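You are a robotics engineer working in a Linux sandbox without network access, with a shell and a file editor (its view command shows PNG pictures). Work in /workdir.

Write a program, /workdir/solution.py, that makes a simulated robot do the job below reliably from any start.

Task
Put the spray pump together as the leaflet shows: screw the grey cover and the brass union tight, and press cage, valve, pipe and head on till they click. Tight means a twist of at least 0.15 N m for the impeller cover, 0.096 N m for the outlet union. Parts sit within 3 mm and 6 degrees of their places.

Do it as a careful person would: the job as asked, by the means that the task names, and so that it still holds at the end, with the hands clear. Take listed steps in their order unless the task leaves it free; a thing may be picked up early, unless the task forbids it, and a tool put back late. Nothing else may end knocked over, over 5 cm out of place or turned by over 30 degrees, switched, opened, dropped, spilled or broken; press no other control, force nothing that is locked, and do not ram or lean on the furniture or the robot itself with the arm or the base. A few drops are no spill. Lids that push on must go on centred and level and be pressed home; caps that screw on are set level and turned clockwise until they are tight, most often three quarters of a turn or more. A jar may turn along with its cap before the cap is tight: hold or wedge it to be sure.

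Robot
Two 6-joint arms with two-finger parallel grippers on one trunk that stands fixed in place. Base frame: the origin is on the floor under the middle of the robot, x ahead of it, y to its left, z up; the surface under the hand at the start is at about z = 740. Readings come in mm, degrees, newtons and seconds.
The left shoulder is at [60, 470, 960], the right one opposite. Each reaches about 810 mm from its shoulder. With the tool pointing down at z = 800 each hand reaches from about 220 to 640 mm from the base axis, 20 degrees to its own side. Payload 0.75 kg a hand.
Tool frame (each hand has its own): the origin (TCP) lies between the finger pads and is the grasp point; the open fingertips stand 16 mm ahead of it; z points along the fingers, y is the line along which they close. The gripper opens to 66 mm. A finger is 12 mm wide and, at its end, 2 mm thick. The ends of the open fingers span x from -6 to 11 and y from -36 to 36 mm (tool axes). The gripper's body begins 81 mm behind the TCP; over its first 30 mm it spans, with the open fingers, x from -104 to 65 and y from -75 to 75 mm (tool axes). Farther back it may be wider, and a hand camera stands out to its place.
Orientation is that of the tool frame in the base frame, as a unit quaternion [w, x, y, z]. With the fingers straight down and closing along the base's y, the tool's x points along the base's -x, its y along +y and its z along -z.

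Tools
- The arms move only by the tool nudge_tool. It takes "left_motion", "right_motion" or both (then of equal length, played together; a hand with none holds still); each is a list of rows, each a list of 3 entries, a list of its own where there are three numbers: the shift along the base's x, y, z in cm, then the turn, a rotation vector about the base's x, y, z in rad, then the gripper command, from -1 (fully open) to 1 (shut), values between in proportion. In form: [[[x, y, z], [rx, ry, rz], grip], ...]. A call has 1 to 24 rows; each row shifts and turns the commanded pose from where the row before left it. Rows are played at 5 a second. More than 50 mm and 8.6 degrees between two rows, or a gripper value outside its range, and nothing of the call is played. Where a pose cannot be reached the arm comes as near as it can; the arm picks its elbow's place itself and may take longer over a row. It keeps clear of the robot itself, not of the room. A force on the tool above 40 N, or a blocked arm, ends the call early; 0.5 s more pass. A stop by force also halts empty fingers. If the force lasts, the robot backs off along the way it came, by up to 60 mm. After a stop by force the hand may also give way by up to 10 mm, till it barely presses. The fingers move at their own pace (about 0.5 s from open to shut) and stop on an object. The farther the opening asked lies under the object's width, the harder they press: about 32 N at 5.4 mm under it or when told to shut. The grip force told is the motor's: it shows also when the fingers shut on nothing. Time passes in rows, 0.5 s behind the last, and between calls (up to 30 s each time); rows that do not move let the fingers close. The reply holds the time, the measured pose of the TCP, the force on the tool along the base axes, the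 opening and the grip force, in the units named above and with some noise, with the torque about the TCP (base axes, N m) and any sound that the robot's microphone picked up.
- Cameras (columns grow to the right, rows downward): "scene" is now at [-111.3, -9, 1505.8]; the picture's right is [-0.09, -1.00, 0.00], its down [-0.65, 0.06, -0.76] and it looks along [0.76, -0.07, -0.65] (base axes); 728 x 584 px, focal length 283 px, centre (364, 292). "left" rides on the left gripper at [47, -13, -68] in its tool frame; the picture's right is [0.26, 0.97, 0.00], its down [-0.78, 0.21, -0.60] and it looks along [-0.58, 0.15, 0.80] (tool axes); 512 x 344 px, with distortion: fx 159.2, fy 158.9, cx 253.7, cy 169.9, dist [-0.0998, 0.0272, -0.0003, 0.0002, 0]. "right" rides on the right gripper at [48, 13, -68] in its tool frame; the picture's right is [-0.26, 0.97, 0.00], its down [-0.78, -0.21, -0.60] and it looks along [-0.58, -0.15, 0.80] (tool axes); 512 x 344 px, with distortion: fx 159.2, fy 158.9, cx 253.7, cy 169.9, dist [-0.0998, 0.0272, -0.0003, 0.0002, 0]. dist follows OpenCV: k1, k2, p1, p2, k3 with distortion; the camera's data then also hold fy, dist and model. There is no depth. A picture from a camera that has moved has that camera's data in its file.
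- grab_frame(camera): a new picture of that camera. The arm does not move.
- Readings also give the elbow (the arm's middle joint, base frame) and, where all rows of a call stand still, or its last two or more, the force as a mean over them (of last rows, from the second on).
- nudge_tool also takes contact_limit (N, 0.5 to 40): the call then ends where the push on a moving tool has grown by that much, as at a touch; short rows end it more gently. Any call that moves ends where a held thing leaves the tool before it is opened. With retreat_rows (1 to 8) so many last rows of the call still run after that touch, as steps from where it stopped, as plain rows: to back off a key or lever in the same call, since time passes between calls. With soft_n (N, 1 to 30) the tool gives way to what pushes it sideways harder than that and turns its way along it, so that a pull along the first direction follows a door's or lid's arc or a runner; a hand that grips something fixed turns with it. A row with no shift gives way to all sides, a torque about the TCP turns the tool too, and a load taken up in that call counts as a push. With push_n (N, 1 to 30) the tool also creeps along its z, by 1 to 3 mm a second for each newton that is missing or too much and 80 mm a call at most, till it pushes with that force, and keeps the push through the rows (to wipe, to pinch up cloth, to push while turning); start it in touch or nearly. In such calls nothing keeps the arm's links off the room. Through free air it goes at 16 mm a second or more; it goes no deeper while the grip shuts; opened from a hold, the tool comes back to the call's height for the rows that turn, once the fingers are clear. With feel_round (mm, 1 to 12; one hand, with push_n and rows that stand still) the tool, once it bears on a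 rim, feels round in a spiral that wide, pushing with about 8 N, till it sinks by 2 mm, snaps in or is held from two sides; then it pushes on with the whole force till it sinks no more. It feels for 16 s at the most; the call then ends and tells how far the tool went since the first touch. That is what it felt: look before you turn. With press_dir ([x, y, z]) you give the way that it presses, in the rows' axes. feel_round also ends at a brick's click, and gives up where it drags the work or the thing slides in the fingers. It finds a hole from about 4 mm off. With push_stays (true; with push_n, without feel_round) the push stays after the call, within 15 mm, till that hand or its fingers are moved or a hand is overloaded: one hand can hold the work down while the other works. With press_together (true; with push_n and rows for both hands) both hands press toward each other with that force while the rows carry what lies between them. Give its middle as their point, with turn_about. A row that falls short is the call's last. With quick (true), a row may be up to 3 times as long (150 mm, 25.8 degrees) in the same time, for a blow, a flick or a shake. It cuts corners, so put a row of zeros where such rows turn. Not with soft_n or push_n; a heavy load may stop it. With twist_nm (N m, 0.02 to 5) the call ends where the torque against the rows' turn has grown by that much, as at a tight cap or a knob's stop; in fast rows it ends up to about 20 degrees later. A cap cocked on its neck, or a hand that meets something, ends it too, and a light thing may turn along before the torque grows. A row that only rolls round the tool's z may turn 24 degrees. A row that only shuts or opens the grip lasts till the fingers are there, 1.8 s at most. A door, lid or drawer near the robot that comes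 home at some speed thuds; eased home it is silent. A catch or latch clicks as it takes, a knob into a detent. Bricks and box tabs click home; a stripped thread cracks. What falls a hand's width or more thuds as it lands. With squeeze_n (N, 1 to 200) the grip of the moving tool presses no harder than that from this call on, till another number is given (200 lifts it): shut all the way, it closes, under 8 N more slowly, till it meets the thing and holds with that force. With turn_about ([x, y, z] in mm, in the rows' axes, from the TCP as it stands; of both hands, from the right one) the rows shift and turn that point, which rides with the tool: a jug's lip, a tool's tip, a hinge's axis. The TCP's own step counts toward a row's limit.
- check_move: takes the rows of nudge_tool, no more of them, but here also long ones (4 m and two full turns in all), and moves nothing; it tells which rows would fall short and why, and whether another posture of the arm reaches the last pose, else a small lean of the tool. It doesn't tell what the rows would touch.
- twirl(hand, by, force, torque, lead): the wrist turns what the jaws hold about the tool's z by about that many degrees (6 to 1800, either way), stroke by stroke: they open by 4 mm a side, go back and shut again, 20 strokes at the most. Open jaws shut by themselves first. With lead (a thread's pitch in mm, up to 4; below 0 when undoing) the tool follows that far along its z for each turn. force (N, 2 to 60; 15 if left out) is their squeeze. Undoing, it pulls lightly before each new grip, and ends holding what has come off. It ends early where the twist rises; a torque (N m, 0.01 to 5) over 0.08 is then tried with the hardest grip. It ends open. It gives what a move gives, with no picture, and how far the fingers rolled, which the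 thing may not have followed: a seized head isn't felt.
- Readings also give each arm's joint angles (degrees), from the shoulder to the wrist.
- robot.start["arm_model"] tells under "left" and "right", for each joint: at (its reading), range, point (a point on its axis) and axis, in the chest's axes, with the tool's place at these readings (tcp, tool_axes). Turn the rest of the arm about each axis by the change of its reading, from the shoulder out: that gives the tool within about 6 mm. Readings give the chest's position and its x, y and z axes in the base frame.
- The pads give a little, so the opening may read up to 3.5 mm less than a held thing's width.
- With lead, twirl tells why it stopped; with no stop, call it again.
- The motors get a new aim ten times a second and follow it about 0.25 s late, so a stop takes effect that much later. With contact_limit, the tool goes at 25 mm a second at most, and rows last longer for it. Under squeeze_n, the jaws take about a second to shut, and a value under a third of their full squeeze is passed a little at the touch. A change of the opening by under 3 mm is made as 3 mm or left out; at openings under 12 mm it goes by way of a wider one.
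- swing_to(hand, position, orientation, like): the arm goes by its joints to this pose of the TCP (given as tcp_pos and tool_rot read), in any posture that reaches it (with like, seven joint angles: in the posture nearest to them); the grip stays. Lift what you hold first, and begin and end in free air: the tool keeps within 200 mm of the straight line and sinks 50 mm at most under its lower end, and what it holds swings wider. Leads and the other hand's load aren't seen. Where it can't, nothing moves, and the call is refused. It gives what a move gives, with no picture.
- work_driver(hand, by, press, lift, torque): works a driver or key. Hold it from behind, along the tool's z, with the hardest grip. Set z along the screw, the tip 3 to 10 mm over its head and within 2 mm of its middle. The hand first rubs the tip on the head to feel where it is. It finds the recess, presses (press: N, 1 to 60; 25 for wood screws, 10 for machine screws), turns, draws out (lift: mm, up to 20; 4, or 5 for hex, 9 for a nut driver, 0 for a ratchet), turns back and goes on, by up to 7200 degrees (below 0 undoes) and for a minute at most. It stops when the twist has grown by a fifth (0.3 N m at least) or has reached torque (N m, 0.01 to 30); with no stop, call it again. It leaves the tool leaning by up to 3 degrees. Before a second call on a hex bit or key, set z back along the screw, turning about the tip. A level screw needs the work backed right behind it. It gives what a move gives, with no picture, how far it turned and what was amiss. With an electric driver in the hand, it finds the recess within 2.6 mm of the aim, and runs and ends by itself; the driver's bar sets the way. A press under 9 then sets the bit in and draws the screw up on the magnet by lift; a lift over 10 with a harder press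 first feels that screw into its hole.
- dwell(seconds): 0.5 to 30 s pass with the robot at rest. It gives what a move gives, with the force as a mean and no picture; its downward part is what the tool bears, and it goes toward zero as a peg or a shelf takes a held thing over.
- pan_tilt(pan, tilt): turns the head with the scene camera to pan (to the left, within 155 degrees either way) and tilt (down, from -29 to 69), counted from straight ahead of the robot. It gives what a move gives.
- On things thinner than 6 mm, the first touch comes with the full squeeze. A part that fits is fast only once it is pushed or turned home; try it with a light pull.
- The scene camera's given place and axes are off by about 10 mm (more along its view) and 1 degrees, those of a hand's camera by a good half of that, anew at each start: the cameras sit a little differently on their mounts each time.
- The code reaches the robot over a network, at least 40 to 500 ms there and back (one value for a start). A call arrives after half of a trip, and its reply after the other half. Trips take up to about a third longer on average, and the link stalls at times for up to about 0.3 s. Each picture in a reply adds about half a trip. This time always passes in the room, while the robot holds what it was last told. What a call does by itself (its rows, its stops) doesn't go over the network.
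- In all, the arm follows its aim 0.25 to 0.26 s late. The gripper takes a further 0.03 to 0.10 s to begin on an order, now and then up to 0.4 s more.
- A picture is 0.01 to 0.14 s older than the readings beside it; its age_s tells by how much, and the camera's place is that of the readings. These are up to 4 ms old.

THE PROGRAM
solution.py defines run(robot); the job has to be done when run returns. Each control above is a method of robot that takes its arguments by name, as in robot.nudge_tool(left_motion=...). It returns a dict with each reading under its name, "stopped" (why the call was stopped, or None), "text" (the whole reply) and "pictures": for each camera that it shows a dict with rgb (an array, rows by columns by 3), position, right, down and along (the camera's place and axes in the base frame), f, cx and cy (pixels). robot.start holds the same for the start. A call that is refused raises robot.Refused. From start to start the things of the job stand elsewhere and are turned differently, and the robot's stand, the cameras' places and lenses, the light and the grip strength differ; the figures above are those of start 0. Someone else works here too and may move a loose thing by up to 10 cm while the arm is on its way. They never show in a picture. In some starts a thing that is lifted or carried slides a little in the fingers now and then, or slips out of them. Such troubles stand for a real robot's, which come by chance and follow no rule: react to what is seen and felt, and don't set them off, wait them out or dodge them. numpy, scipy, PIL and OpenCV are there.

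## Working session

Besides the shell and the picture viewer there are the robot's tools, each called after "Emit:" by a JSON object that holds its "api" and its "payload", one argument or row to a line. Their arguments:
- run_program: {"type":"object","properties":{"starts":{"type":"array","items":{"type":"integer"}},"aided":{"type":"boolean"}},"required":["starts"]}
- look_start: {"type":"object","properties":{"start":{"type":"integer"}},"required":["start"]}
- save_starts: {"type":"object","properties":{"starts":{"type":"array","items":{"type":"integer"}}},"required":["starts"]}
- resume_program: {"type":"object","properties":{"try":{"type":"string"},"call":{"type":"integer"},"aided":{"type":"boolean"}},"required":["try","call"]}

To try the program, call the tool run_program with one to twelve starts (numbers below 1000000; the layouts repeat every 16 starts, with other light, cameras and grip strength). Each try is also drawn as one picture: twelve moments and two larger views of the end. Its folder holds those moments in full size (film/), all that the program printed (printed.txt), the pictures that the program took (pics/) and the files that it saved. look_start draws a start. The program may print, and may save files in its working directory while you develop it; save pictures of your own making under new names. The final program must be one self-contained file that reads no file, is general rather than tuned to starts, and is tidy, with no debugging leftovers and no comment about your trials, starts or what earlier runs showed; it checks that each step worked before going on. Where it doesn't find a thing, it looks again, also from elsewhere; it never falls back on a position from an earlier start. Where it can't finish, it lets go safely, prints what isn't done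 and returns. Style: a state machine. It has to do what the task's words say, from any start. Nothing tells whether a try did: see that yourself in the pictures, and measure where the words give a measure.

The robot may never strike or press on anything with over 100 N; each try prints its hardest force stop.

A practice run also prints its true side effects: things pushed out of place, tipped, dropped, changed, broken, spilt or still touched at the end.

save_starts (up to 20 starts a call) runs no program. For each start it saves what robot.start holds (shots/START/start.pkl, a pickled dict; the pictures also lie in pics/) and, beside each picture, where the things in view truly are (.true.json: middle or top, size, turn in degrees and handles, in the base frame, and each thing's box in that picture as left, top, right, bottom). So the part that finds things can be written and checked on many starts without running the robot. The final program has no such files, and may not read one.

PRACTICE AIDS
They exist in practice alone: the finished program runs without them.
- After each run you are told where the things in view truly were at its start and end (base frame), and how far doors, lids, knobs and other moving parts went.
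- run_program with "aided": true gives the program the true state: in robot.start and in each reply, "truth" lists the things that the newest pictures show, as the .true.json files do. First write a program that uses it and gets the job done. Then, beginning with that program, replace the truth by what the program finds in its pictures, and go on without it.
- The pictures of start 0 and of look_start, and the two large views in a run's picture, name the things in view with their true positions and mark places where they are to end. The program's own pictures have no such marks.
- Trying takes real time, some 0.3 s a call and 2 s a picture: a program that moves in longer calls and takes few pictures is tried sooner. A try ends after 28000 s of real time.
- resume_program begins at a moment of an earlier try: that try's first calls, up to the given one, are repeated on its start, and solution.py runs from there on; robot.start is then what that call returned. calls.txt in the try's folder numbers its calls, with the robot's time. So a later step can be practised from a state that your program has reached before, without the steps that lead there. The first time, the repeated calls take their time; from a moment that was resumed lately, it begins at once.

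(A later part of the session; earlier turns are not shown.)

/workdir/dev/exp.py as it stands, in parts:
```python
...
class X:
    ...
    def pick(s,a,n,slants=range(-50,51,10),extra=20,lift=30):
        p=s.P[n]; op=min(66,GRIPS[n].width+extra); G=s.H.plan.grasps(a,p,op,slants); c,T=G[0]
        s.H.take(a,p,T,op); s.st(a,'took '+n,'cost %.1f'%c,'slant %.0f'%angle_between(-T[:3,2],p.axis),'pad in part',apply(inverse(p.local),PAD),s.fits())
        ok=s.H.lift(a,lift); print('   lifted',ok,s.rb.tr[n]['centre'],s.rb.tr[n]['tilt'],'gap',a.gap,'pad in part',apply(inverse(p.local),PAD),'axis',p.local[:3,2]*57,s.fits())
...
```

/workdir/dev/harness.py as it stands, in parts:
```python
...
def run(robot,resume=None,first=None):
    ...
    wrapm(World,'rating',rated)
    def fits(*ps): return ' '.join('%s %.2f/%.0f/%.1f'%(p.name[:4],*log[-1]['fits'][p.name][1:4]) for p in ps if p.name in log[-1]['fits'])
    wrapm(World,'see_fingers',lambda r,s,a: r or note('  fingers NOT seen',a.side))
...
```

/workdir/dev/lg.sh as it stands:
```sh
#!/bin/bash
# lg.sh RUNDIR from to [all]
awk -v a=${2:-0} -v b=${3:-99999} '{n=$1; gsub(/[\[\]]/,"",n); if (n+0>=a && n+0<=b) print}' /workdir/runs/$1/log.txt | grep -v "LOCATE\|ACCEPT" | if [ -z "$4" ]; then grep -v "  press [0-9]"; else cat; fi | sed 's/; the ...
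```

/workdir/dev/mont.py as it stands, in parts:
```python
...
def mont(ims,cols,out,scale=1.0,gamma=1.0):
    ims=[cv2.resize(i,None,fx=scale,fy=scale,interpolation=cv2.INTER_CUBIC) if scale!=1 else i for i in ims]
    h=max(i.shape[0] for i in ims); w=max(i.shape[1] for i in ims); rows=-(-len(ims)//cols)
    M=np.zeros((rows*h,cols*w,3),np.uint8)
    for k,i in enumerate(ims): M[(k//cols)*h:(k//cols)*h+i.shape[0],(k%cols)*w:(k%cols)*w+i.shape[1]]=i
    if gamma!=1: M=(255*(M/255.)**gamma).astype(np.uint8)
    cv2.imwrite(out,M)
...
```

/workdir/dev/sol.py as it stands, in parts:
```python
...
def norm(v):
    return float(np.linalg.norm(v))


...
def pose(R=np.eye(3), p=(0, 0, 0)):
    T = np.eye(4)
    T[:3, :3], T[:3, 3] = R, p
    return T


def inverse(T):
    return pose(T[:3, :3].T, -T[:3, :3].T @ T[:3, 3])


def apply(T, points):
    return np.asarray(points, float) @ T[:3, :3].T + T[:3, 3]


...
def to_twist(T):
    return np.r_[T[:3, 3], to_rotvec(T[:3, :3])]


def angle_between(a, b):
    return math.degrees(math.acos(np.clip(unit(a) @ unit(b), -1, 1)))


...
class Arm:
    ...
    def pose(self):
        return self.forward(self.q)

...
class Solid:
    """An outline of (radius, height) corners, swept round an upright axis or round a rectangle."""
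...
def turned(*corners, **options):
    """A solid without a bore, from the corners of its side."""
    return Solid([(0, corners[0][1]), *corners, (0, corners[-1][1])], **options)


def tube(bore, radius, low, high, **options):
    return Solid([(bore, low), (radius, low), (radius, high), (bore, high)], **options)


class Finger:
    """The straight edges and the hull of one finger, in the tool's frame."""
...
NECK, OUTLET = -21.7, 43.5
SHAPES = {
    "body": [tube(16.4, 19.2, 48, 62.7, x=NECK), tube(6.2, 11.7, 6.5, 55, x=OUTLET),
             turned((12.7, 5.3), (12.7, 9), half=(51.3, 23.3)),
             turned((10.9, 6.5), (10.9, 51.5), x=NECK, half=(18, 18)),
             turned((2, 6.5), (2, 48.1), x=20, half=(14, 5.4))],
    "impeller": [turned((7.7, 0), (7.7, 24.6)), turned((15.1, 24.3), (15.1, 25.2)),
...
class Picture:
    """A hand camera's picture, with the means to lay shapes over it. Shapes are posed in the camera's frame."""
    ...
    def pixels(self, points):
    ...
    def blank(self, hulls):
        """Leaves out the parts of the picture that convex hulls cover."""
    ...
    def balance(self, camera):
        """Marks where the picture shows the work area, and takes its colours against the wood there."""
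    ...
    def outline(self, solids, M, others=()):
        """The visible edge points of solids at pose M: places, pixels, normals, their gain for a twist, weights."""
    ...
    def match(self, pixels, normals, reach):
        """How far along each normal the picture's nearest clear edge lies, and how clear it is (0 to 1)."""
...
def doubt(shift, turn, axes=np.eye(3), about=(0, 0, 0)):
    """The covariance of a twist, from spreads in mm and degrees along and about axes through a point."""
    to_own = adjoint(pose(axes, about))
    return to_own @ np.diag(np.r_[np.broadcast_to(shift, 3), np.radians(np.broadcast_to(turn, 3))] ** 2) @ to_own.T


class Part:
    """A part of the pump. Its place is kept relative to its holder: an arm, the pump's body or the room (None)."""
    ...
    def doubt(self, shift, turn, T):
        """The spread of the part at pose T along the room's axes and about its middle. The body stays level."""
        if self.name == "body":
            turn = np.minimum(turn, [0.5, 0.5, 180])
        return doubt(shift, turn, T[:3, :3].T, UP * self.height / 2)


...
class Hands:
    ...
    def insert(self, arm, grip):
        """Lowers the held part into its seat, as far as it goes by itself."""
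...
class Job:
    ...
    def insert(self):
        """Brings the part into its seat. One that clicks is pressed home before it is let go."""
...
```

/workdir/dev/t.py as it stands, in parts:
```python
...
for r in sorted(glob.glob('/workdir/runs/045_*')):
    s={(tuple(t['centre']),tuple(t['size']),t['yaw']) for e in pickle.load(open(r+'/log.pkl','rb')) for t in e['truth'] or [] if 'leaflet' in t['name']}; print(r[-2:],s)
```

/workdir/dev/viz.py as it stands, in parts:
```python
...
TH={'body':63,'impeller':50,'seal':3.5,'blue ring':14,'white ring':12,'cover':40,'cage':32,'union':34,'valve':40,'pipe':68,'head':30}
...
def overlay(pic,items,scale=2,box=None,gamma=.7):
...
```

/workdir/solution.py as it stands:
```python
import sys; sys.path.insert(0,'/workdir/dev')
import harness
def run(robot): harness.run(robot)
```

```bash
cd /workdir && dev/lg.sh 046_start32 1118 1300 | head -40; echo; dev/lg.sh 046_start32 686 803 | grep -v unseen | head -30
```

```text
[1118] adopt valve est[4.7 5.4 77.7]/11 true[0.5 -0.2 69]/1
[1118] held gap 15.2 F 0.5 est[0.7 0 105.4]/3 true[1.5 0.8 105]/2 pad[0.1 0.3 43.7] axis[-22 -0 -53] pipe 0.85/65/1.5 body 0.83/164/0.4 valv 0.70/43/0.9
[1120] adopt valve est[0.7 0.3 79.6]/1 true[2.5 3.8 75]/4
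[1125] adopt valve est[-0.2 -0.7 72.7]/5 true[0.1 0.3 69]/0
[1152] unseen valve valv 0.57/78/1.5
[1152] held gap 15.2 F 0.5 est[-0.6 1.2 105.1]/1 true[1.1 1.3 105]/0 pad[0.7 0.4 43.5] axis[-23 0 -52] pipe 0.92/66/0.7 body 0.72/158/2.1 valv 0.57/78/1.5
[1158] touch F [-2.2 -2.1 4.3] short by [0.2 0.9 1.4]
[1164] ! heard: snap
[1171] ASSESS pipe est[0.1 0.3 97.4]/1 true[0.7 0.8 97]/0
[1176] adopt head est[583 -264 761]/1/142 true[578 -262 764]/0/-142
[1176] ASSESS head est[583 -264 761]/1/142 true[578 -262 764]/0/-142
[1176] FETCH head t=1805
[1176] hold right slant 10 cost 1 direct 25.5
[1193] took gap 36.4 F 4.2 pad[0.9 0.5 24.8] axis[-10 -1 -56] head 0.86/41/1.0
[1195] held gap 36.4 F -2.9 est[582 -264 797]/2/-15 true[577 -263 798]/1/-142 pad[0.8 0.4 24.8] axis[-10 -1 -56] head 0.94/41/0.2
[1195] INSERT head t=1833
[1197] held gap 36.4 F 0.0 est[1.2 0.3 196.3]/1 true[1.7 -0.2 197]/1 pad[0.6 0.2 25] axis[-9 -0 -56] head 0.97/41/0.4 body 0.81/162/1.3
[1212] touch F [1.6 1.7 4.1] short by [0.2 0.5 0.7]
[1213] held gap 36.4 F 4.1 est[1.6 2.7 162.2]/0 true[1.7 0.8 163]/1 pad[0.4 0.2 25.4] axis[-9 -1 -56] head 0.75/41/0.3 body 0.85/146/0.6 pipe 0.76/51/0.7
[1219] ! heard: snap
[1226] ASSESS head est[0.1 0.2 153.3]/1 true[0.7 0.8 154]/0
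[1226] FINISH body t=1879

[687] adopt valve est[525 -157 750]/84/166 true[519 -157 751]/90/168
[687] ASSESS valve est[525 -157 750]/84/166 true[519 -157 751]/90/168
[687] FETCH valve t=1111
[687] hold right slant -50 cost 16 direct 20
[696] touch F [-6.8 -3.7 9.2] short by [1.3 0.2 7.2]
[708] took gap 20.4 F 30.8 pad[-6.1 -0.6 13.7] axis[42 -0 -38] valv 0.52/59/1.4
[710] held gap 20.4 F -2.9 est[515 -154 781]/80/166 true[511 -153 782]/89/172 pad[-6.1 -0.6 14] axis[41 0 -39] valv 0.50/60/0.7
[710] INSERT valve t=1147
[712] held gap 20.4 F 0.9 est[1.4 2.7 109.2]/0 true[4 3.3 109]/10 pad[-6.5 -0.7 13.8] axis[41 1 -40] valv 0.43/61/0.8 body 0.71/45/1.8
[722] touch F [-3.4 -5.2 6.4] short by [0.8 -0 5.6]
[723] held gap 20.0 F 6.4 est[0.7 -0.2 83]/1 true[3 0.3 83]/10 pad[-6.5 -0.5 13.3] axis[40 0 -40] valv 0.46/61/0.6 body 0.85/41/0.6 unio 0.82/13/0.4
[741] touch F [2.7 0.6 6.1] short by [0.5 0.2 7]
[742] held gap 20.0 F 6.1 est[0.4 0.2 83.5]/1 true[3 0.3 83]/12 pad[-6.8 -0.4 13] axis[39 1 -42] valv 0.44/60/1.0 body 0.77/43/0.3 unio 0.76/13/0.5
[752] adopt union est[3.3 -1.1 46.9]/4 true[-0 1.3 47]/0
[775] touch F [3 -1.2 6.6] short by [0.5 0.4 8.1]
[776] held gap 20.0 F 6.6 est[6.3 -1.1 84.6]/1 true[8 0.3 83]/14 pad[-6.6 -0.5 12.5] axis[38 1 -42] valv 0.43/61/0.5 body 0.89/37/0.3 unio 0.54/13/1.4
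[785] touch F [0.6 0.9 4.1] short by [0.6 1 1.4]
[793] touch F [-0.4 -4.1 8.5] short by [-0 -0.3 7.7]
[794] held gap 20.0 F 8.5 est[3 -2.3 84.7]/1 true[5 -1.7 83]/12 pad[-6.5 -0.6 12] axis[38 1 -42] valv 0.50/59/0.4 body 0.89/45/0.4 unio 0.42/12/1.7
```

```bash
cd /workdir && cat dev/viz.py; cat dev/mont.py; cat dev/build.py; cat dev/tr.py | head -30; ls runs/046_start32 | head -30; ls runs/046_start32/pics | head -5; ls runs/046_start32/pics | wc -l; du -sh runs; df -h /workdir | tail -1
```

```text
import sys; sys.path.insert(0,'/workdir/dev')
from sol import *
from mont import mont
NAMES={'pump body':'body','impeller':'impeller','seal ring':'seal','coarse filter ring':'blue ring','fine filter ring':'white ring','impeller cover':'cover','filter cage':'cage','outlet union':'union','check valve':'valve','riser pipe':'pipe','spray head':'head'}
TH={'body':63,'impeller':50,'seal':3.5,'blue ring':14,'white ring':12,'cover':40,'cage':32,'union':34,'valve':40,'pipe':68,'head':30}
np.set_printoptions(precision=1,suppress=True,linewidth=200)
def tpose(t):
    "pose from truth (lying heading = yaw-90; small tilts have unknown direction)"
    n=NAMES[t['name']]; c=np.array(t['centre'],float)
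    if t['tilt']<40: R=rot_z(t['yaw'] if n=='body' else 0); 
    else: R=rot_z(t['yaw']-90)@rot_y(t['tilt'])
    if t['tilt']==0: return pose(R,[*c[:2],t['foot_top_z'][0]])
    return pose(R,c-R[:,2]*TH[n]/2)
def overlay(pic,items,scale=2,box=None,gamma=.7):
    "items: (solids,M,others)"
    im=(255*(pic.rgb[:,:,::-1].clip(0,255)/255.)**gamma).astype(np.uint8); im[pic.free<.5]=im[pic.free<.5]*.75+[50,0,0]
    x0,y0,x1,y1=box or (0,0,512,344); im=cv2.resize(im[y0:y1,x0:x1],None,fx=scale,fy=scale,interpolation=cv2.INTER_CUBIC)
    for so,M,ot in items:
        _,px,_,_,w=pic.outline(so,M,ot)
        for u,k in zip(px,w): cv2.circle(im,tuple(np.round(((u-[x0,y0]+.5)*scale-.5)*8).astype(int)),8,(0,255,0) if k>.9 else (255,0,255),-1,cv2.LINE_AA,3)
    return im
import sys, cv2, numpy as np
def mont(ims,cols,out,scale=1.0,gamma=1.0):
    ims=[cv2.resize(i,None,fx=scale,fy=scale,interpolation=cv2.INTER_CUBIC) if scale!=1 else i for i in ims]
    h=max(i.shape[0] for i in ims); w=max(i.shape[1] for i in ims); rows=-(-len(ims)//cols)
    M=np.zeros((rows*h,cols*w,3),np.uint8)
    for k,i in enumerate(ims): M[(k//cols)*h:(k//cols)*h+i.shape[0],(k%cols)*w:(k%cols)*w+i.shape[1]]=i
    if gamma!=1: M=(255*(M/255.)**gamma).astype(np.uint8)
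    cv2.imwrite(out,M)
if __name__=='__main__':
    cols,scale,gamma=int(sys.argv[1]),float(sys.argv[2]),float(sys.argv[3])
    ims=[]
    for f in sys.argv[4:]:
        i=cv2.imread(f); cv2.putText(i,f.split('/')[-1][:-4],(3,12),0,0.4,(0,255,255),1); ims.append(i)
    mont(ims,cols,'/workdir/pics/m.png',scale,gamma)
import glob,sys
s=''.join(open(f).read() for f in sorted(glob.glob('/workdir/src/*.py')))
open('/workdir/dev/sol.py','w').write(s.rstrip()+'\n')
if len(sys.argv)>1: open('/workdir/solution.py','w').write(s.rstrip()+'\n')
from viz import *
import pickle,glob
np.set_printoptions(precision=2)
rows=[]
for f in sorted(glob.glob('/workdir/runs/%s/trace.pkl'%sys.argv[1])):
    try: T=pickle.load(open(f,'rb'))
    except Exception as e: continue
    for e in T:
        if e['who'].startswith('inch') and not e['stop'] and e['F'][2]<4.5:
            lead=e['c0']-e['droop']-e['q0']; dc=e['cmds'][-1]-e['c0']; dq=e['q1']-e['q0']; rows.append((lead,dc,dq))
A=np.array(rows); print(A.shape)
for j in range(5):
    lead,dc,dq=A[:,0,j],A[:,1,j],A[:,2,j]; still=np.abs(dc)<1e-3
    print('joint',j,'still n',still.sum(),'|dq| pct50/90/99',np.percentile(np.abs(dq[still]),[50,90,99]) if still.any() else '', 'along lead mean %.3f'%(dq*np.sign(lead))[still].mean() if still.any() else '')
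    for name,m in (('same',~still&(dc*lead>0)),('rev',~still&(dc*lead<=0))):
        out=[]
        for lo,hi in ((0,.1),(.1,.2),(.2,.35),(.35,.6),(.6,1),(1,3)):
            k=m&(np.abs(dc)>=lo)&(np.abs(dc)<hi)
            if k.sum()>3: out.append('%.2f>%.2f±%.2f(%d)'%(np.abs(dc[k]).mean(),(dq*np.sign(dc))[k].mean(),(dq*np.sign(dc)-np.abs(dc))[k].std(),k.sum()))
        print('   ',name,' '.join(out))
calls.txt
ck_1080.pkl
ck_1171.pkl
ck_1226.pkl
ck_138.pkl
ck_181.pkl
ck_29.pkl
ck_313.pkl
ck_382.pkl
ck_445.pkl
ck_515.pkl
ck_63.pkl
ck_683.pkl
film
film.png
log.pkl
log.txt
pics
printed.txt
solution.py
trace.pkl
000_left.json
000_left.png
000_right.json
000_right.png
000_scene.json
562
1.4G	runs
/dev/vda        252G  2.8G   79G   4% /
```

```bash
cd /workdir && ls runs/046_start32/pics | sed -n '7,14p' && cat > dev/ov.py <<'E'
"ov.py RUN part half call [call..]: crops round a part: plain + overlay of the best fits, at the first picture from each call on"
from viz import *
import pickle,glob,json
run,name,half=sys.argv[1],sys.argv[2].replace('_',' '),int(sys.argv[3]); d='/workdir/runs/'+run
log=pickle.load(open(d+'/log.pkl','rb')); files=sorted(glob.glob(d+'/pics/*.png'))
files=[f for f in files if not f.split('/')[-1].startswith('000_')]; files.sort(key=lambda f:int(f.split('/')[-1].split('_')[0]))
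ims=[]; plain='plain' in sys.argv
def load(e):
    pic=Picture(dict(e['shot'],rgb=cv2.imread(files[e['g']-1])[:,:,::-1]))
    pic.blank([apply(inverse(e['mount']),h) for s in(-1,1) for h in Finger(s,e['gap']).hulls]); return pic
for c in [int(a) for a in sys.argv[4:] if a.isdigit()]:
    e=next(e for e in log if e['n']>=c); pic=load(e); tc=inverse(e['cam'])
    Ms={n:(e['fits'][n][0] if n in e['fits'] else tc@T) for n,T in e['parts'].items()}
    for n in e['fits']: Ms.setdefault(n,e['fits'][n][0])
    u=pic.pixels(apply(Ms[name],[0,0,TH[name]/2])) if name in Ms else np.array([256,172])
    x0=int(np.clip(u[0]-half,0,max(0,512-2*half))); y0=int(np.clip(u[1]-half,0,max(0,344-2*half))); box=(x0,y0,min(512,x0+2*half),min(344,y0+2*half))
    sc=max(1,round(170/half))
    items=[(SHAPES[n],M,[(SHAPES[m],N) for m,N in Ms.items() if m!=n]) for n,M in Ms.items() if n in e['fits']]
    a=overlay(pic,[],sc,box); b=overlay(pic,items,sc,box)
    f=e['fits'].get(name); cv2.putText(b,'%d %s'%(e['n'],'%.2f/%.0f'%f[1:3] if f else ''),(3,12),0,.45,(0,255,255),1)
    ims+=[a,b] if plain else [b]
mont(ims,4,'/workdir/pics/m.png')
E
python3 dev/ov.py 046_start32 valve 45 690 708 712 914 1079 1118 plain
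```

```text
005_left.json
005_left.png
007_left.json
007_left.png
012_right.json
012_right.png
014_right.json
014_right.png
```

View /workdir/pics/m.png

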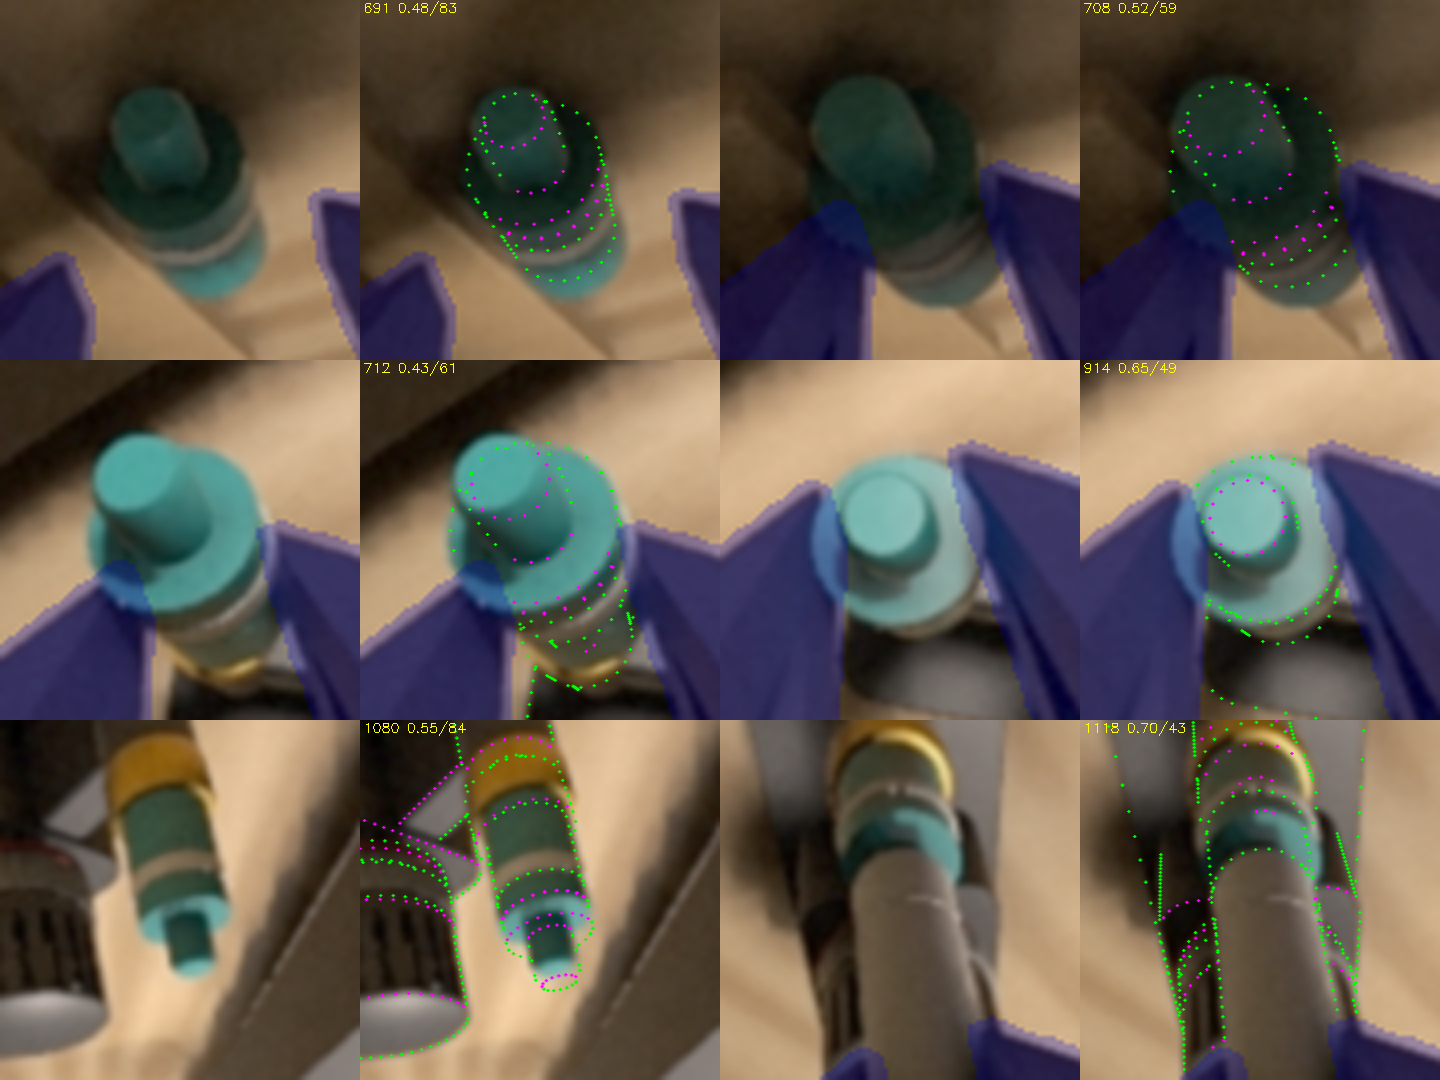

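```bash
cd /workdir && cat > dev/lib.py <<'E'
from viz import *
import pickle,glob,json
class Run:
    def __init__(s,run):
        s.d=d='/workdir/runs/'+run; s.log=pickle.load(open(d+'/log.pkl','rb'))
        s.files=sorted([f for f in glob.glob(d+'/pics/*.png') if not f.split('/')[-1].startswith('000_')],key=lambda f:int(f.split('/')[-1].split('_')[0]))
    def at(s,c): return next(e for e in s.log if e['n']>=c)
    def pic(s,e,balance=True):
        pic=Picture(dict(e['shot'],rgb=cv2.imread(s.files[e['g']-1])[:,:,::-1]))
        pic.blank([apply(inverse(e['mount']),h) for k in(-1,1) for h in Finger(k,e['gap']).hulls])
        if balance: pic.balance(e['cam'])
        return pic
def boxat(pic,p,half):
    u=pic.pixels(p); x0=int(np.clip(u[0]-half,0,max(0,512-2*half))); y0=int(np.clip(u[1]-half,0,max(0,344-2*half))); return (x0,y0,min(512,x0+2*half),min(344,y0+2*half))
E
cat > /tmp/a.py <<'E'
import sys; sys.path.insert(0,'/workdir/dev')
from lib import *
R=Run('046_start32'); ims=[]
for c in (1077,1080):
    e=R.at(c); pic=R.pic(e); B=e['fits']['body'][0]; M=B@pose(p=[OUTLET,0,69]); box=boxat(pic,apply(M,[0,0,15]),32)
    print(e['n'],{k:np.round(v[1:],2) for k,v in e['fits'].items()})
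    U=B@pose(p=[OUTLET,0,47])
    ims+=[overlay(pic,[],7,box),overlay(pic,[(SHAPES['valve'],M,[])],7,box),overlay(pic,[(SHAPES['union'],U,[(SHAPES['valve'],M),(SHAPES['body'],B)])],7,box)]
mont(ims,3,'/workdir/pics/m.png')
E
python3 /tmp/a.py
```

```text
1078 {'body': array([  0.7, 163.8,   1. ,   1. ]), 'valve': array([ 0.5, 74.6,  1.2,  0.9]), 'union': array([ 0.4, 29.2,  0.8,  0.5]), 'white ring': array([0., 0., 0., 0.]), 'cage': array([ 0.9, 65.4,  1.1,  1.2]), 'cover': array([ 0.3, 38.4,  0.5,  0. ]), 'blue ring': array([0., 0., 0., 0.]), 'seal': array([ 0.6, 25. ,  0.1,  0.7]), 'impeller': array([0., 0., 0., 0.])}
1080 {'body': array([  0.7, 174.8,   1.1,   1. ]), 'valve': array([ 0.6, 84. ,  1.6,  0.9]), 'union': array([ 0.3, 30. ,  0.9,  0.5]), 'white ring': array([0., 0., 0., 0.]), 'cage': array([ 0.8, 69.8,  0.6,  1. ]), 'cover': array([ 0.4, 39.2,  0.3,  0.5]), 'blue ring': array([0., 0., 0., 0.]), 'seal': array([ 0.5, 43.8,  0.3,  0.6]), 'impeller': array([0., 0., 0., 0.]), 'pipe': array([0., 0., 0., 0.]), 'head': array([0., 0., 0., 0.])}
```

View /workdir/pics/m.png

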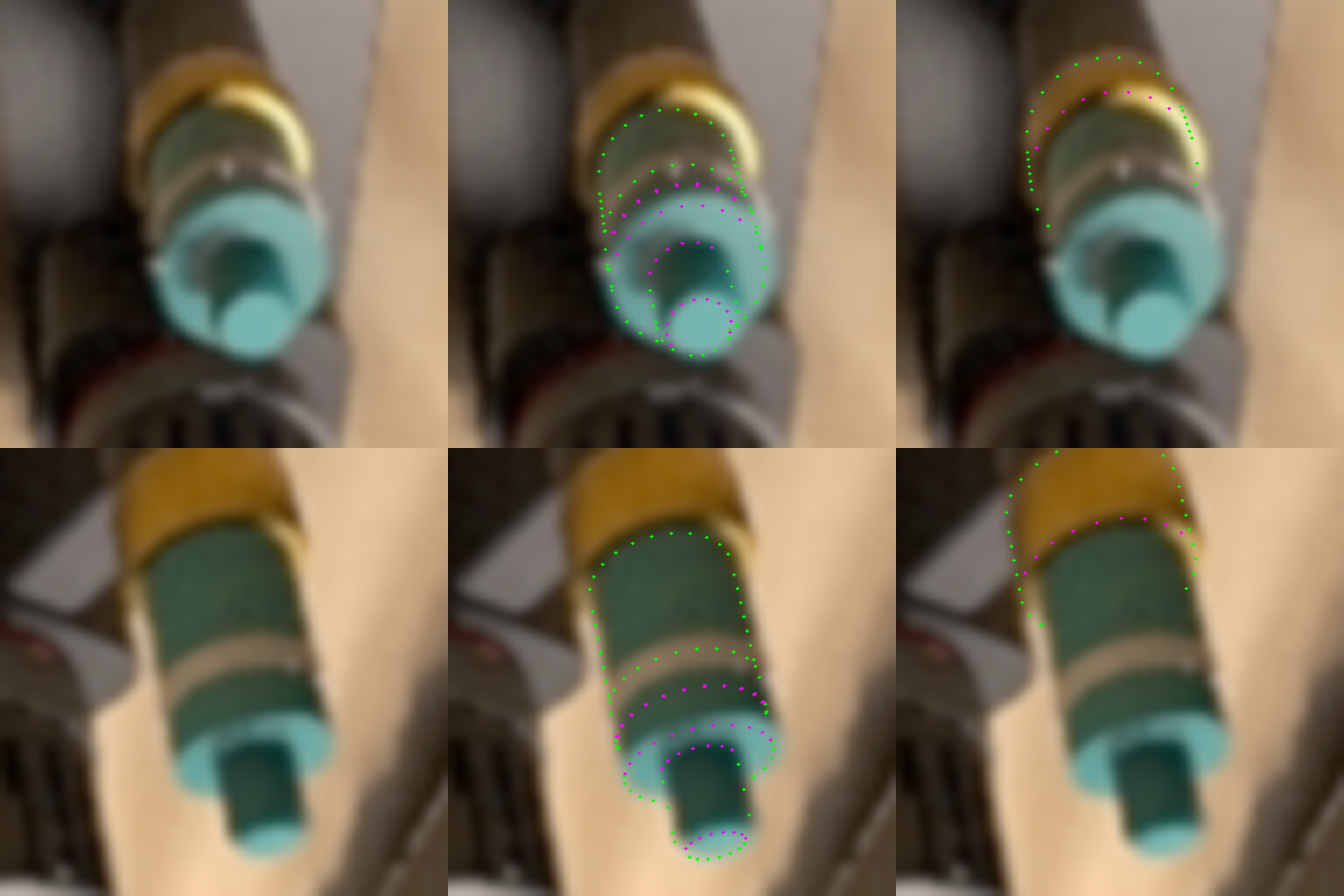

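```bash
cd /workdir && python3 - <<'E'
import json,glob
f=sorted(glob.glob('shots/0/pics/*scene*.true.json')+glob.glob('shots/0/*scene*.true.json'))[0]
d=json.load(open(f)); d=d if isinstance(d,list) else d.get('things',d)
for t in d: print({k:v for k,v in t.items() if k not in('box','centre')})
E
grep -h "took gap" runs/046_start3*/log.txt | cut -c1-40,70-130; head -c 1500 dev/dims.py
```

```text
{'name': 'pump body', 'size': [128.0, 72.0, 63.0], 'yaw': 121.0, 'tilt': 0, 'foot_top_z': [740.0, 803.0]}
{'name': 'impeller', 'size': [30.0, 29.0, 50.0], 'yaw': 70.0, 'tilt': 0, 'foot_top_z': [749.0, 799.0]}
{'name': 'seal ring', 'size': [51.0, 50.0, 4.0], 'yaw': -88.0, 'tilt': 0, 'foot_top_z': [761.0, 764.0]}
{'name': 'coarse filter ring', 'size': [42.0, 40.0, 14.0], 'yaw': -131.0, 'tilt': 0, 'foot_top_z': [749.0, 763.0]}
{'name': 'fine filter ring', 'size': [42.0, 40.0, 12.0], 'yaw': -88.0, 'tilt': 0, 'foot_top_z': [749.0, 761.0]}
{'name': 'impeller cover', 'size': [52.0, 52.0, 40.0], 'yaw': 106.0, 'tilt': 0, 'foot_top_z': [749.0, 789.0]}
{'name': 'filter cage', 'size': [50.0, 50.0, 32.0], 'yaw': 150.0, 'tilt': 0, 'foot_top_z': [749.0, 780.0]}
{'name': 'outlet union', 'size': [26.0, 25.0, 34.0], 'yaw': 124.0, 'tilt': 80, 'foot_top_z': [747.0, 779.0]}
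{'name': 'check valve', 'size': [22.0, 21.0, 40.0], 'yaw': 80.0, 'tilt': 90, 'foot_top_z': [736.0, 766.0]}
{'name': 'riser pipe', 'size': [17.0, 17.0, 68.0], 'yaw': -96.0, 'tilt': 0, 'foot_top_z': [749.0, 817.0]}
{'name': 'spray head', 'size': [38.0, 37.0, 30.0], 'yaw': -51.0, 'tilt': 0, 'foot_top_z': [749.0, 779.0]}
{'name': 'folded yellow t-shirt', 'size': [180.0, 199.0, 20.0], 'yaw': -91.0, 'tilt': 0, 'foot_top_z': [737.0, 762.0]}
{'name': 'riser board', 'size': [150.0, 150.0, 20.0], 'yaw': -96.0, 'tilt': 0, 'foot_top_z': [740.0, 760.0]}
{'name': 'filter board', 'size': [240.0, 170.0, 24.0], 'yaw': -88.0, 'tilt': 0, 'foot_top_z': [740.0, 763.0]}
[48]   took gap 39.2 F 3.2 pad[-21.8  -0] body 0.73/208/0.7
[87]   took gap 7.6 F 1.7 pad[-0.   0.1 pe 0.62/62/0.3
[158]   took gap 50.4 F 3.4 pad[ 0.8 -0.seal 0.85/96/0.2
[205]   took gap 16.8 F 1.7 pad[-0.4 -0.cove 0.65/51/0.3
[337]   took gap 39.2 F 0.9 pad[ 1.2 -0.blue 0.47/59/0.9
[403]   took gap 40.8 F 2.5 pad[0.4 0.1 t 0.76/68/0.9
[467]   took gap 48.0 F 0.6 pad[ 0.7  0.cage 0.75/54/1.2
[538]   took gap 24.4 F 0.7 pad[ 4.2  0.unio 0.52/46/1.3
[572]   took gap 24.4 F 0.7 pad[ 0.4 -0.unio 0.47/48/1.0
[708]   took gap 20.4 F 30.8 pad[-6.1 -0 valv 0.52/59/1.4
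[897]   took gap 20.0 F 1.7 pad[ 2.2  0.valv 0.57/14/1.6
[1046]   took gap 20.0 F 3.9 pad[ 0.4 -0 valv 0.63/53/0.7
[1099]   took gap 15.2 F 2.1 pad[-0.1  0 pipe 0.84/65/0.6
[1193]   took gap 36.4 F 4.2 pad[ 0.9  0 head 0.86/41/1.0
[53]   took gap 39.3 F 1.2 pad[-21.3   0] body 0.66/211/1.0
[92]   took gap 7.6 F 3.0 pad[-0.5  0.2 pe 0.73/50/0.5
[163]   took gap 50.7 F 2.6 pad[-0.2 -0.seal 0.77/94/0.7
[217]   took gap 16.9 F 3.1 pad[-0.2  0.cove 0.67/57/1.2
[340]   took gap 40.9 F 1.7 pad[-0.2  1.blue 0.80/57/0.5
[381]   took gap 38.8 F 3.9 pad[0.4 0.5 e 0.63/65/1.1
[448]   took gap 40.7 F 1.5 pad[-0.9  0.whit 0.86/66/1.2
[498]   took gap 48.3 F 1.4 pad[ 0.5  0.cage 0.83/54/0.9
[558]   took gap 24.1 F 2.0 pad[ 0.2 -0.unio 0.51/48/0.5
[594]   took gap 24.5 F 1.7 pad[-0.4  0.unio 0.47/46/0.9
[754]   took gap 19.9 F 2.0 pad[ 0.8 -0.valv 0.51/53/1.2
[825]   took gap 15.6 F 2.1 pad[-0.1 -0.pipe 0.83/60/1.0
[951]   took gap 36.3 F 2.2 pad[-1.2 -0.head 0.71/38/0.7
import sys; sys.path.insert(0,'/workdir/dev')
from refit import *
import copy, os
def mk(n,d,lite=False):
    S=build(n,d,lite)
    for s in S: s.fix=1; s.ring=(lambda s,nn: (lambda n: Solid.ring(s,nn)))(s,36)
    return S
def lying(V,SOL):
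    "pose of the union and the valve where they lie"
    for s in (3,4,8):
        W=[v for v in V if v.s==s and v.q>.55]; L=pickle.load(open(f'/workdir/runs/006_start{s}/log.pkl','rb'))
        for t in L[-1]['truth0']:
            n=NAMES.get(t['name'])
            if n and t['tilt']>0:
                U=[v for v in W if v.e['tag']==t['name']]; best=(-1,)
                for a in range(0,360,6):
                    R=Rz(a)@Ry(t['tilt']); T=T_(R,t['centre']-R[:,2]*t['size'][2]/2); sc=0
                    for v in U:
                        E=visible(v,inv(v.T)@T,SOL[n])
                        if E: o,q=match(v,E,2); sc+=(q*E['w']).sum()/E['w'].sum()
                    if sc>best[0]: best=(sc,T,a)
                print(s,n,best[2],t['yaw'],best[0]/len(U)); W[0].O[n]=best[1]
if __name__=='__main__':
    V,D,OO,X=getall('cams4'); IN=[(s,h) for s in (3,4,8) for h in SH]; K={k:np.zeros(4) for k in IN}; FI=float(sys.argv[1])
    keys=[(n,k) for n in D for k in D[n] if k not in('b0','b1')]
    OB=[(s,n) for s in (3,4,8) for n in D]; OO={s:[v for v in V if v.s==s][0].O for s in (3,4,8)}; O0=copy.deepcopy(OO)
    for rnd,reach in enumerate((3,3,2.5,2.5,2,2,2,2)):
        SOL={n:mk(n,d) for n,d in D.items()}; DS={(n,k):mk(n,{**D[n],k:D[n][k]+.02
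```

```bash
cd /workdir && cat > /tmp/a.py <<'E'
import sys; sys.path.insert(0,'/workdir/dev')
from lib import *
name=sys.argv[1].replace('_',' '); ims=[]; C=[]
for r in ('046_start32','046_start35'):
    R=Run(r)
    for e in R.log:
        f=e['fits'].get(name)
        if f and f[4]>.65 and f[2]>25:
            M=f[0]; c=apply(M,[0,0,TH[name]/2]); C.append((norm(c),angle_between(M[:3,2],-c),R,e,M,c))
for lo,hi in ((0,25),(25,50),(50,75),(75,110),(110,140),(140,180)):
    S=sorted([c for c in C if lo<=c[1]<hi],key=lambda c:c[0]); got=[]
    for d,a,R,e,M,c in S:
        if len(got)<2 and all(R is not r or abs(e['n']-n)>30 for r,n in got):
            got.append((R,e['n'])); pic=R.pic(e,False); half=int(max(TH[name],35)*.72*159/c[2]); box=boxat(pic,c,half); sc=max(1,int(180/half))
            for it in ([],[(SHAPES[name],M,[])]):
                im=cv2.resize(overlay(pic,it,sc,box),(360,360)); cv2.putText(im,'%s %d d%.0f a%.0f'%(R.d[-2:],e['n'],d,a),(3,12),0,.45,(0,255,255),1); ims.append(im)
mont(ims[:16],4,'/workdir/pics/m.png')
E
python3 /tmp/a.py union
```

```text
(no output)
```

View /workdir/pics/m.png

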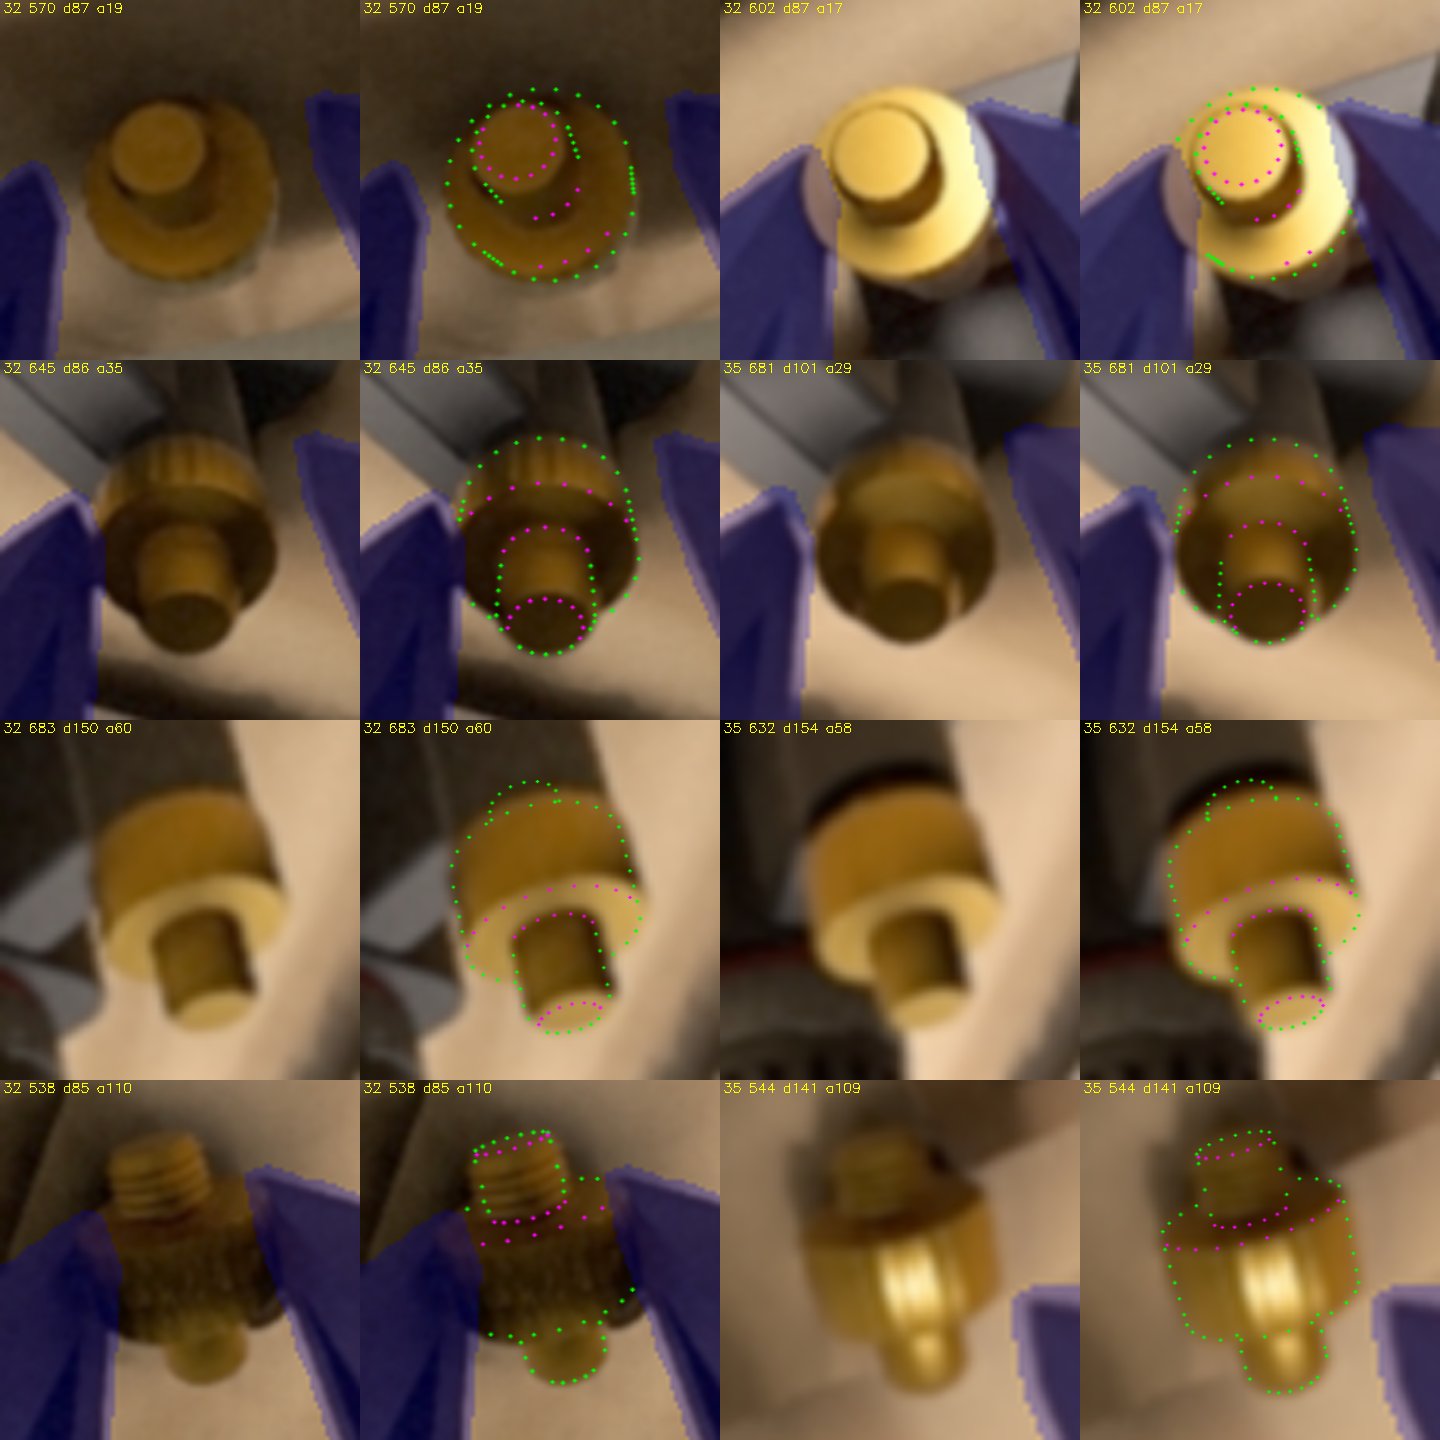

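```bash
cd /workdir && cat > dev/cal2.py <<'E'
"cal2.py part runs..: coordinate search of a part's dims on logged pictures"
from lib import *
MODELS={
'union':(dict(t0=5.5,t1=5.9,z0=9,rc=12.6,z1=21.6,rs=5.9,z2=32,rt=5.0),lambda d:[turned((d['t0'],0),(d['t1'],d['z0']),(d['rc'],d['z0']),(d['rc'],d['z1']),(d['rs'],d['z1']),(d['rs'],d['z2']),(d['rt'],34))]),
'valve':(dict(r=10.6,b0=16,b1=20,rb=.2,z1=28,rs=5.1,z2=38.1,rt=4.4,bore=7.2),lambda d:[Solid([(0,12),(d['bore'],12),(d['bore'],0),(d['r'],0),(d['r'],d['b0']),(d['r']+d['rb'],d['b0']),(d['r']+d['rb'],d['b1']),(d['r'],d['b1']),(d['r'],d['z1']),(d['rs'],d['z1']),(d['rs'],d['z2']),(d['rt'],40),(0,40)])]),
'pipe':(dict(r=8.5,z1=56,rs=4.5,z2=66,rt=3.8),lambda d:[turned((d['r'],0),(d['r'],d['z1']),(d['rs'],d['z1']),(d['rs'],d['z2']),(d['rt'],68))]),
'head':(dict(r=7.8,z1=20.8,R=18.9,z2=28.6,rt=13),lambda d:[Solid([(0,12),(5.8,12),(5.8,0),(d['r'],0),(d['r'],d['z1']),(d['R'],d['z1']),(d['R'],d['z2']),(d['rt'],30),(0,30)])]),
'cover':(dict(R=26.1,z1=11.6,rs=8.4,z2=38.5,rt=7.5,z3=39.6),lambda d:[turned((d['R'],0),(d['R'],d['z1']),(d['rs'],d['z1']),(d['rs'],min(d['z2'],d['z3']-.2)),(d['rt'],d['z3']))]),
'cage':(dict(R=24.8,z1=29.9,z2=32),lambda d:[Solid([(0,0),(d['R'],0),(d['R'],d['z1']),(0,d['z2'])])]),
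'blue ring':(dict(b=9.3,R=20.7,h=13),lambda d:[tube(d['b'],d['R'],0,d['h'])]),
'white ring':(dict(b=9.5,R=21,h=11.3),lambda d:[tube(d['b'],d['R'],0,d['h'])]),
'seal':(dict(b=20.3,R=25.5,h=2.5),lambda d:[tube(d['b'],d['R'],0,d['h'])]),
'impeller':(dict(r=7.7,z0=24.3,R=15.1,z1=25.2,z2=31,rs=4.2,rt=3.4),lambda d:[turned((d['r'],0),(d['r'],d['z0']+.3)),turned((d['R'],d['z0']),(d['R'],max(d['z1'],d['z0']+.3))),turned((14,d['z1']),(13,d['z2']),sharp=False),turned((d['rs'],d['z2']),(d['rs'],49.3),(d['rt'],50))]),
'body':(dict(nb=16.4,nr=19.2,nt=62.7,ob=6.2,orr=11.7,ot=55,ox=43.5,pr=12.7,p0=5.3,p1=9,px=51.3,py=23.3,hr=10.9,ht=51.5,hh=18,wt=48.1,wy=5.4),lambda d:[tube(d['nb'],d['nr'],48,d['nt'],x=NECK),tube(d['ob'],d['orr'],6.5,d['ot'],x=d['ox']),turned((d['pr'],d['p0']),(d['pr'],d['p1']),half=(64-d['pr']+d['px']-51.3,36-d['pr']+d['py']-23.3)),turned((d['hr'],6.5),(d['hr'],d['ht']),x=NECK,half=(d['hh']+10.9-d['hr'],)*2),turned((2,6.5),(2,d['wt']),x=20,half=(14,d['wy']))]),
}
name=sys.argv[1].replace('_',' '); D,mk=MODELS[name]; C=[]
for r in sys.argv[2:]:
    R=Run(r)
    for e in R.log:
        f=e['fits'].get(name); t=[t for t in e['truth'] or [] if NAMES.get(t['name'])==name]
        if f and f[4]>.7 and f[2]>25 and t and name in e['parts']:
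            M=f[0]; c=apply(M,[0,0,TH[name]/2]); T=e['cam']@M
            if abs(angle_between(T[:3,2],UP)-t[0]['tilt'])<5 and norm(c)<(260 if name=='body' else 190): C.append((R,e,M,c))
feat=np.array([np.r_[angle_between(M[:3,2],-c)/10,np.log(norm(c))*4,e['n']/60,3*hash(R.d)%7,e['cam'][:3,2]*3] for R,e,M,c in C]); pick=[0]
while len(pick)<min(40,len(C)): pick.append(int(np.linalg.norm(feat[:,None]-feat[pick],axis=2).min(1).argmax()))
F=[]; part=Part(name,0)
for k in pick:
    R,e,M,c=C[k]; tc=inverse(e['cam']); pic=R.pic(e,False); pic.slopes=None; pic.rgb=None
    F.append([pic,M,[(SHAPES[n],e['fits'][n][0] if n in e['fits'] and e['fits'][n][4]>.65 else tc@T) for n,T in e['parts'].items() if n!=name and norm(T[:3,3]-(e['cam']@M)[:3,3])<130],M])
def score(so,keep=False):
    S=[]
    for f in F:
        pic,M,ot,M0=f; fit=pic.fit(so,M0,doubt(1.5,2.5,about=UP*TH[name]/2),ot,to_twist(inverse(M0)@M))
        _,px,n,_,w=pic.outline(so,fit.pose,ot)
        if len(px)<8: S.append(0); continue
        o,c=pic.match(px,n,2); S.append((c*np.exp(-o**2/2/.5**2))@w/w.sum())
        if keep: f[1]=fit.pose
    return np.mean(S)
print(name,len(C),'old %.3f'%score(SHAPES[name]),'init %.3f'%score(mk(D),True),flush=True)
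for step in (.6,.35,.25):
    for k in D:
        xs=np.array([-2,-1,0,1,2] if step>.5 else [-1,0,1])*step*(.3 if k=='rb' else 1); xs=xs[D[k]+xs>.05]; ys=np.array([score(mk({**D,k:D[k]+x})) for x in xs]); i=ys.argmax(); x=xs[i]
        if 0<i<len(xs)-1: x+=(xs[1]-xs[0])*.5*(ys[i-1]-ys[i+1])/(ys[i-1]-2*ys[i]+ys[i+1])
        if ys.max()-ys.min()>.002: D[k]=round(D[k]+x,2)
    print(name,'%.3f'%score(mk(D),True),{k:float(v) for k,v in D.items()},flush=True)
E
export OMP_NUM_THREADS=1; (for p in valve pipe cover cage seal impeller; do python3 dev/cal2.py $p 046_start32 046_start35; done > /tmp/c1.txt 2>&1 &  for p in union head blue_ring white_ring body; do python3 dev/cal2.py $p 046_start32 046_start35; done > /tmp/c2.txt 2>&1; wait); cat /tmp/c1.txt /tmp/c2.txt | awk 'NR%4==1 || NR%4==0'
```

```text
Still running in the background as job /tmp/bash_jobs.1000/f33890a714a5 (pid 5701).
```

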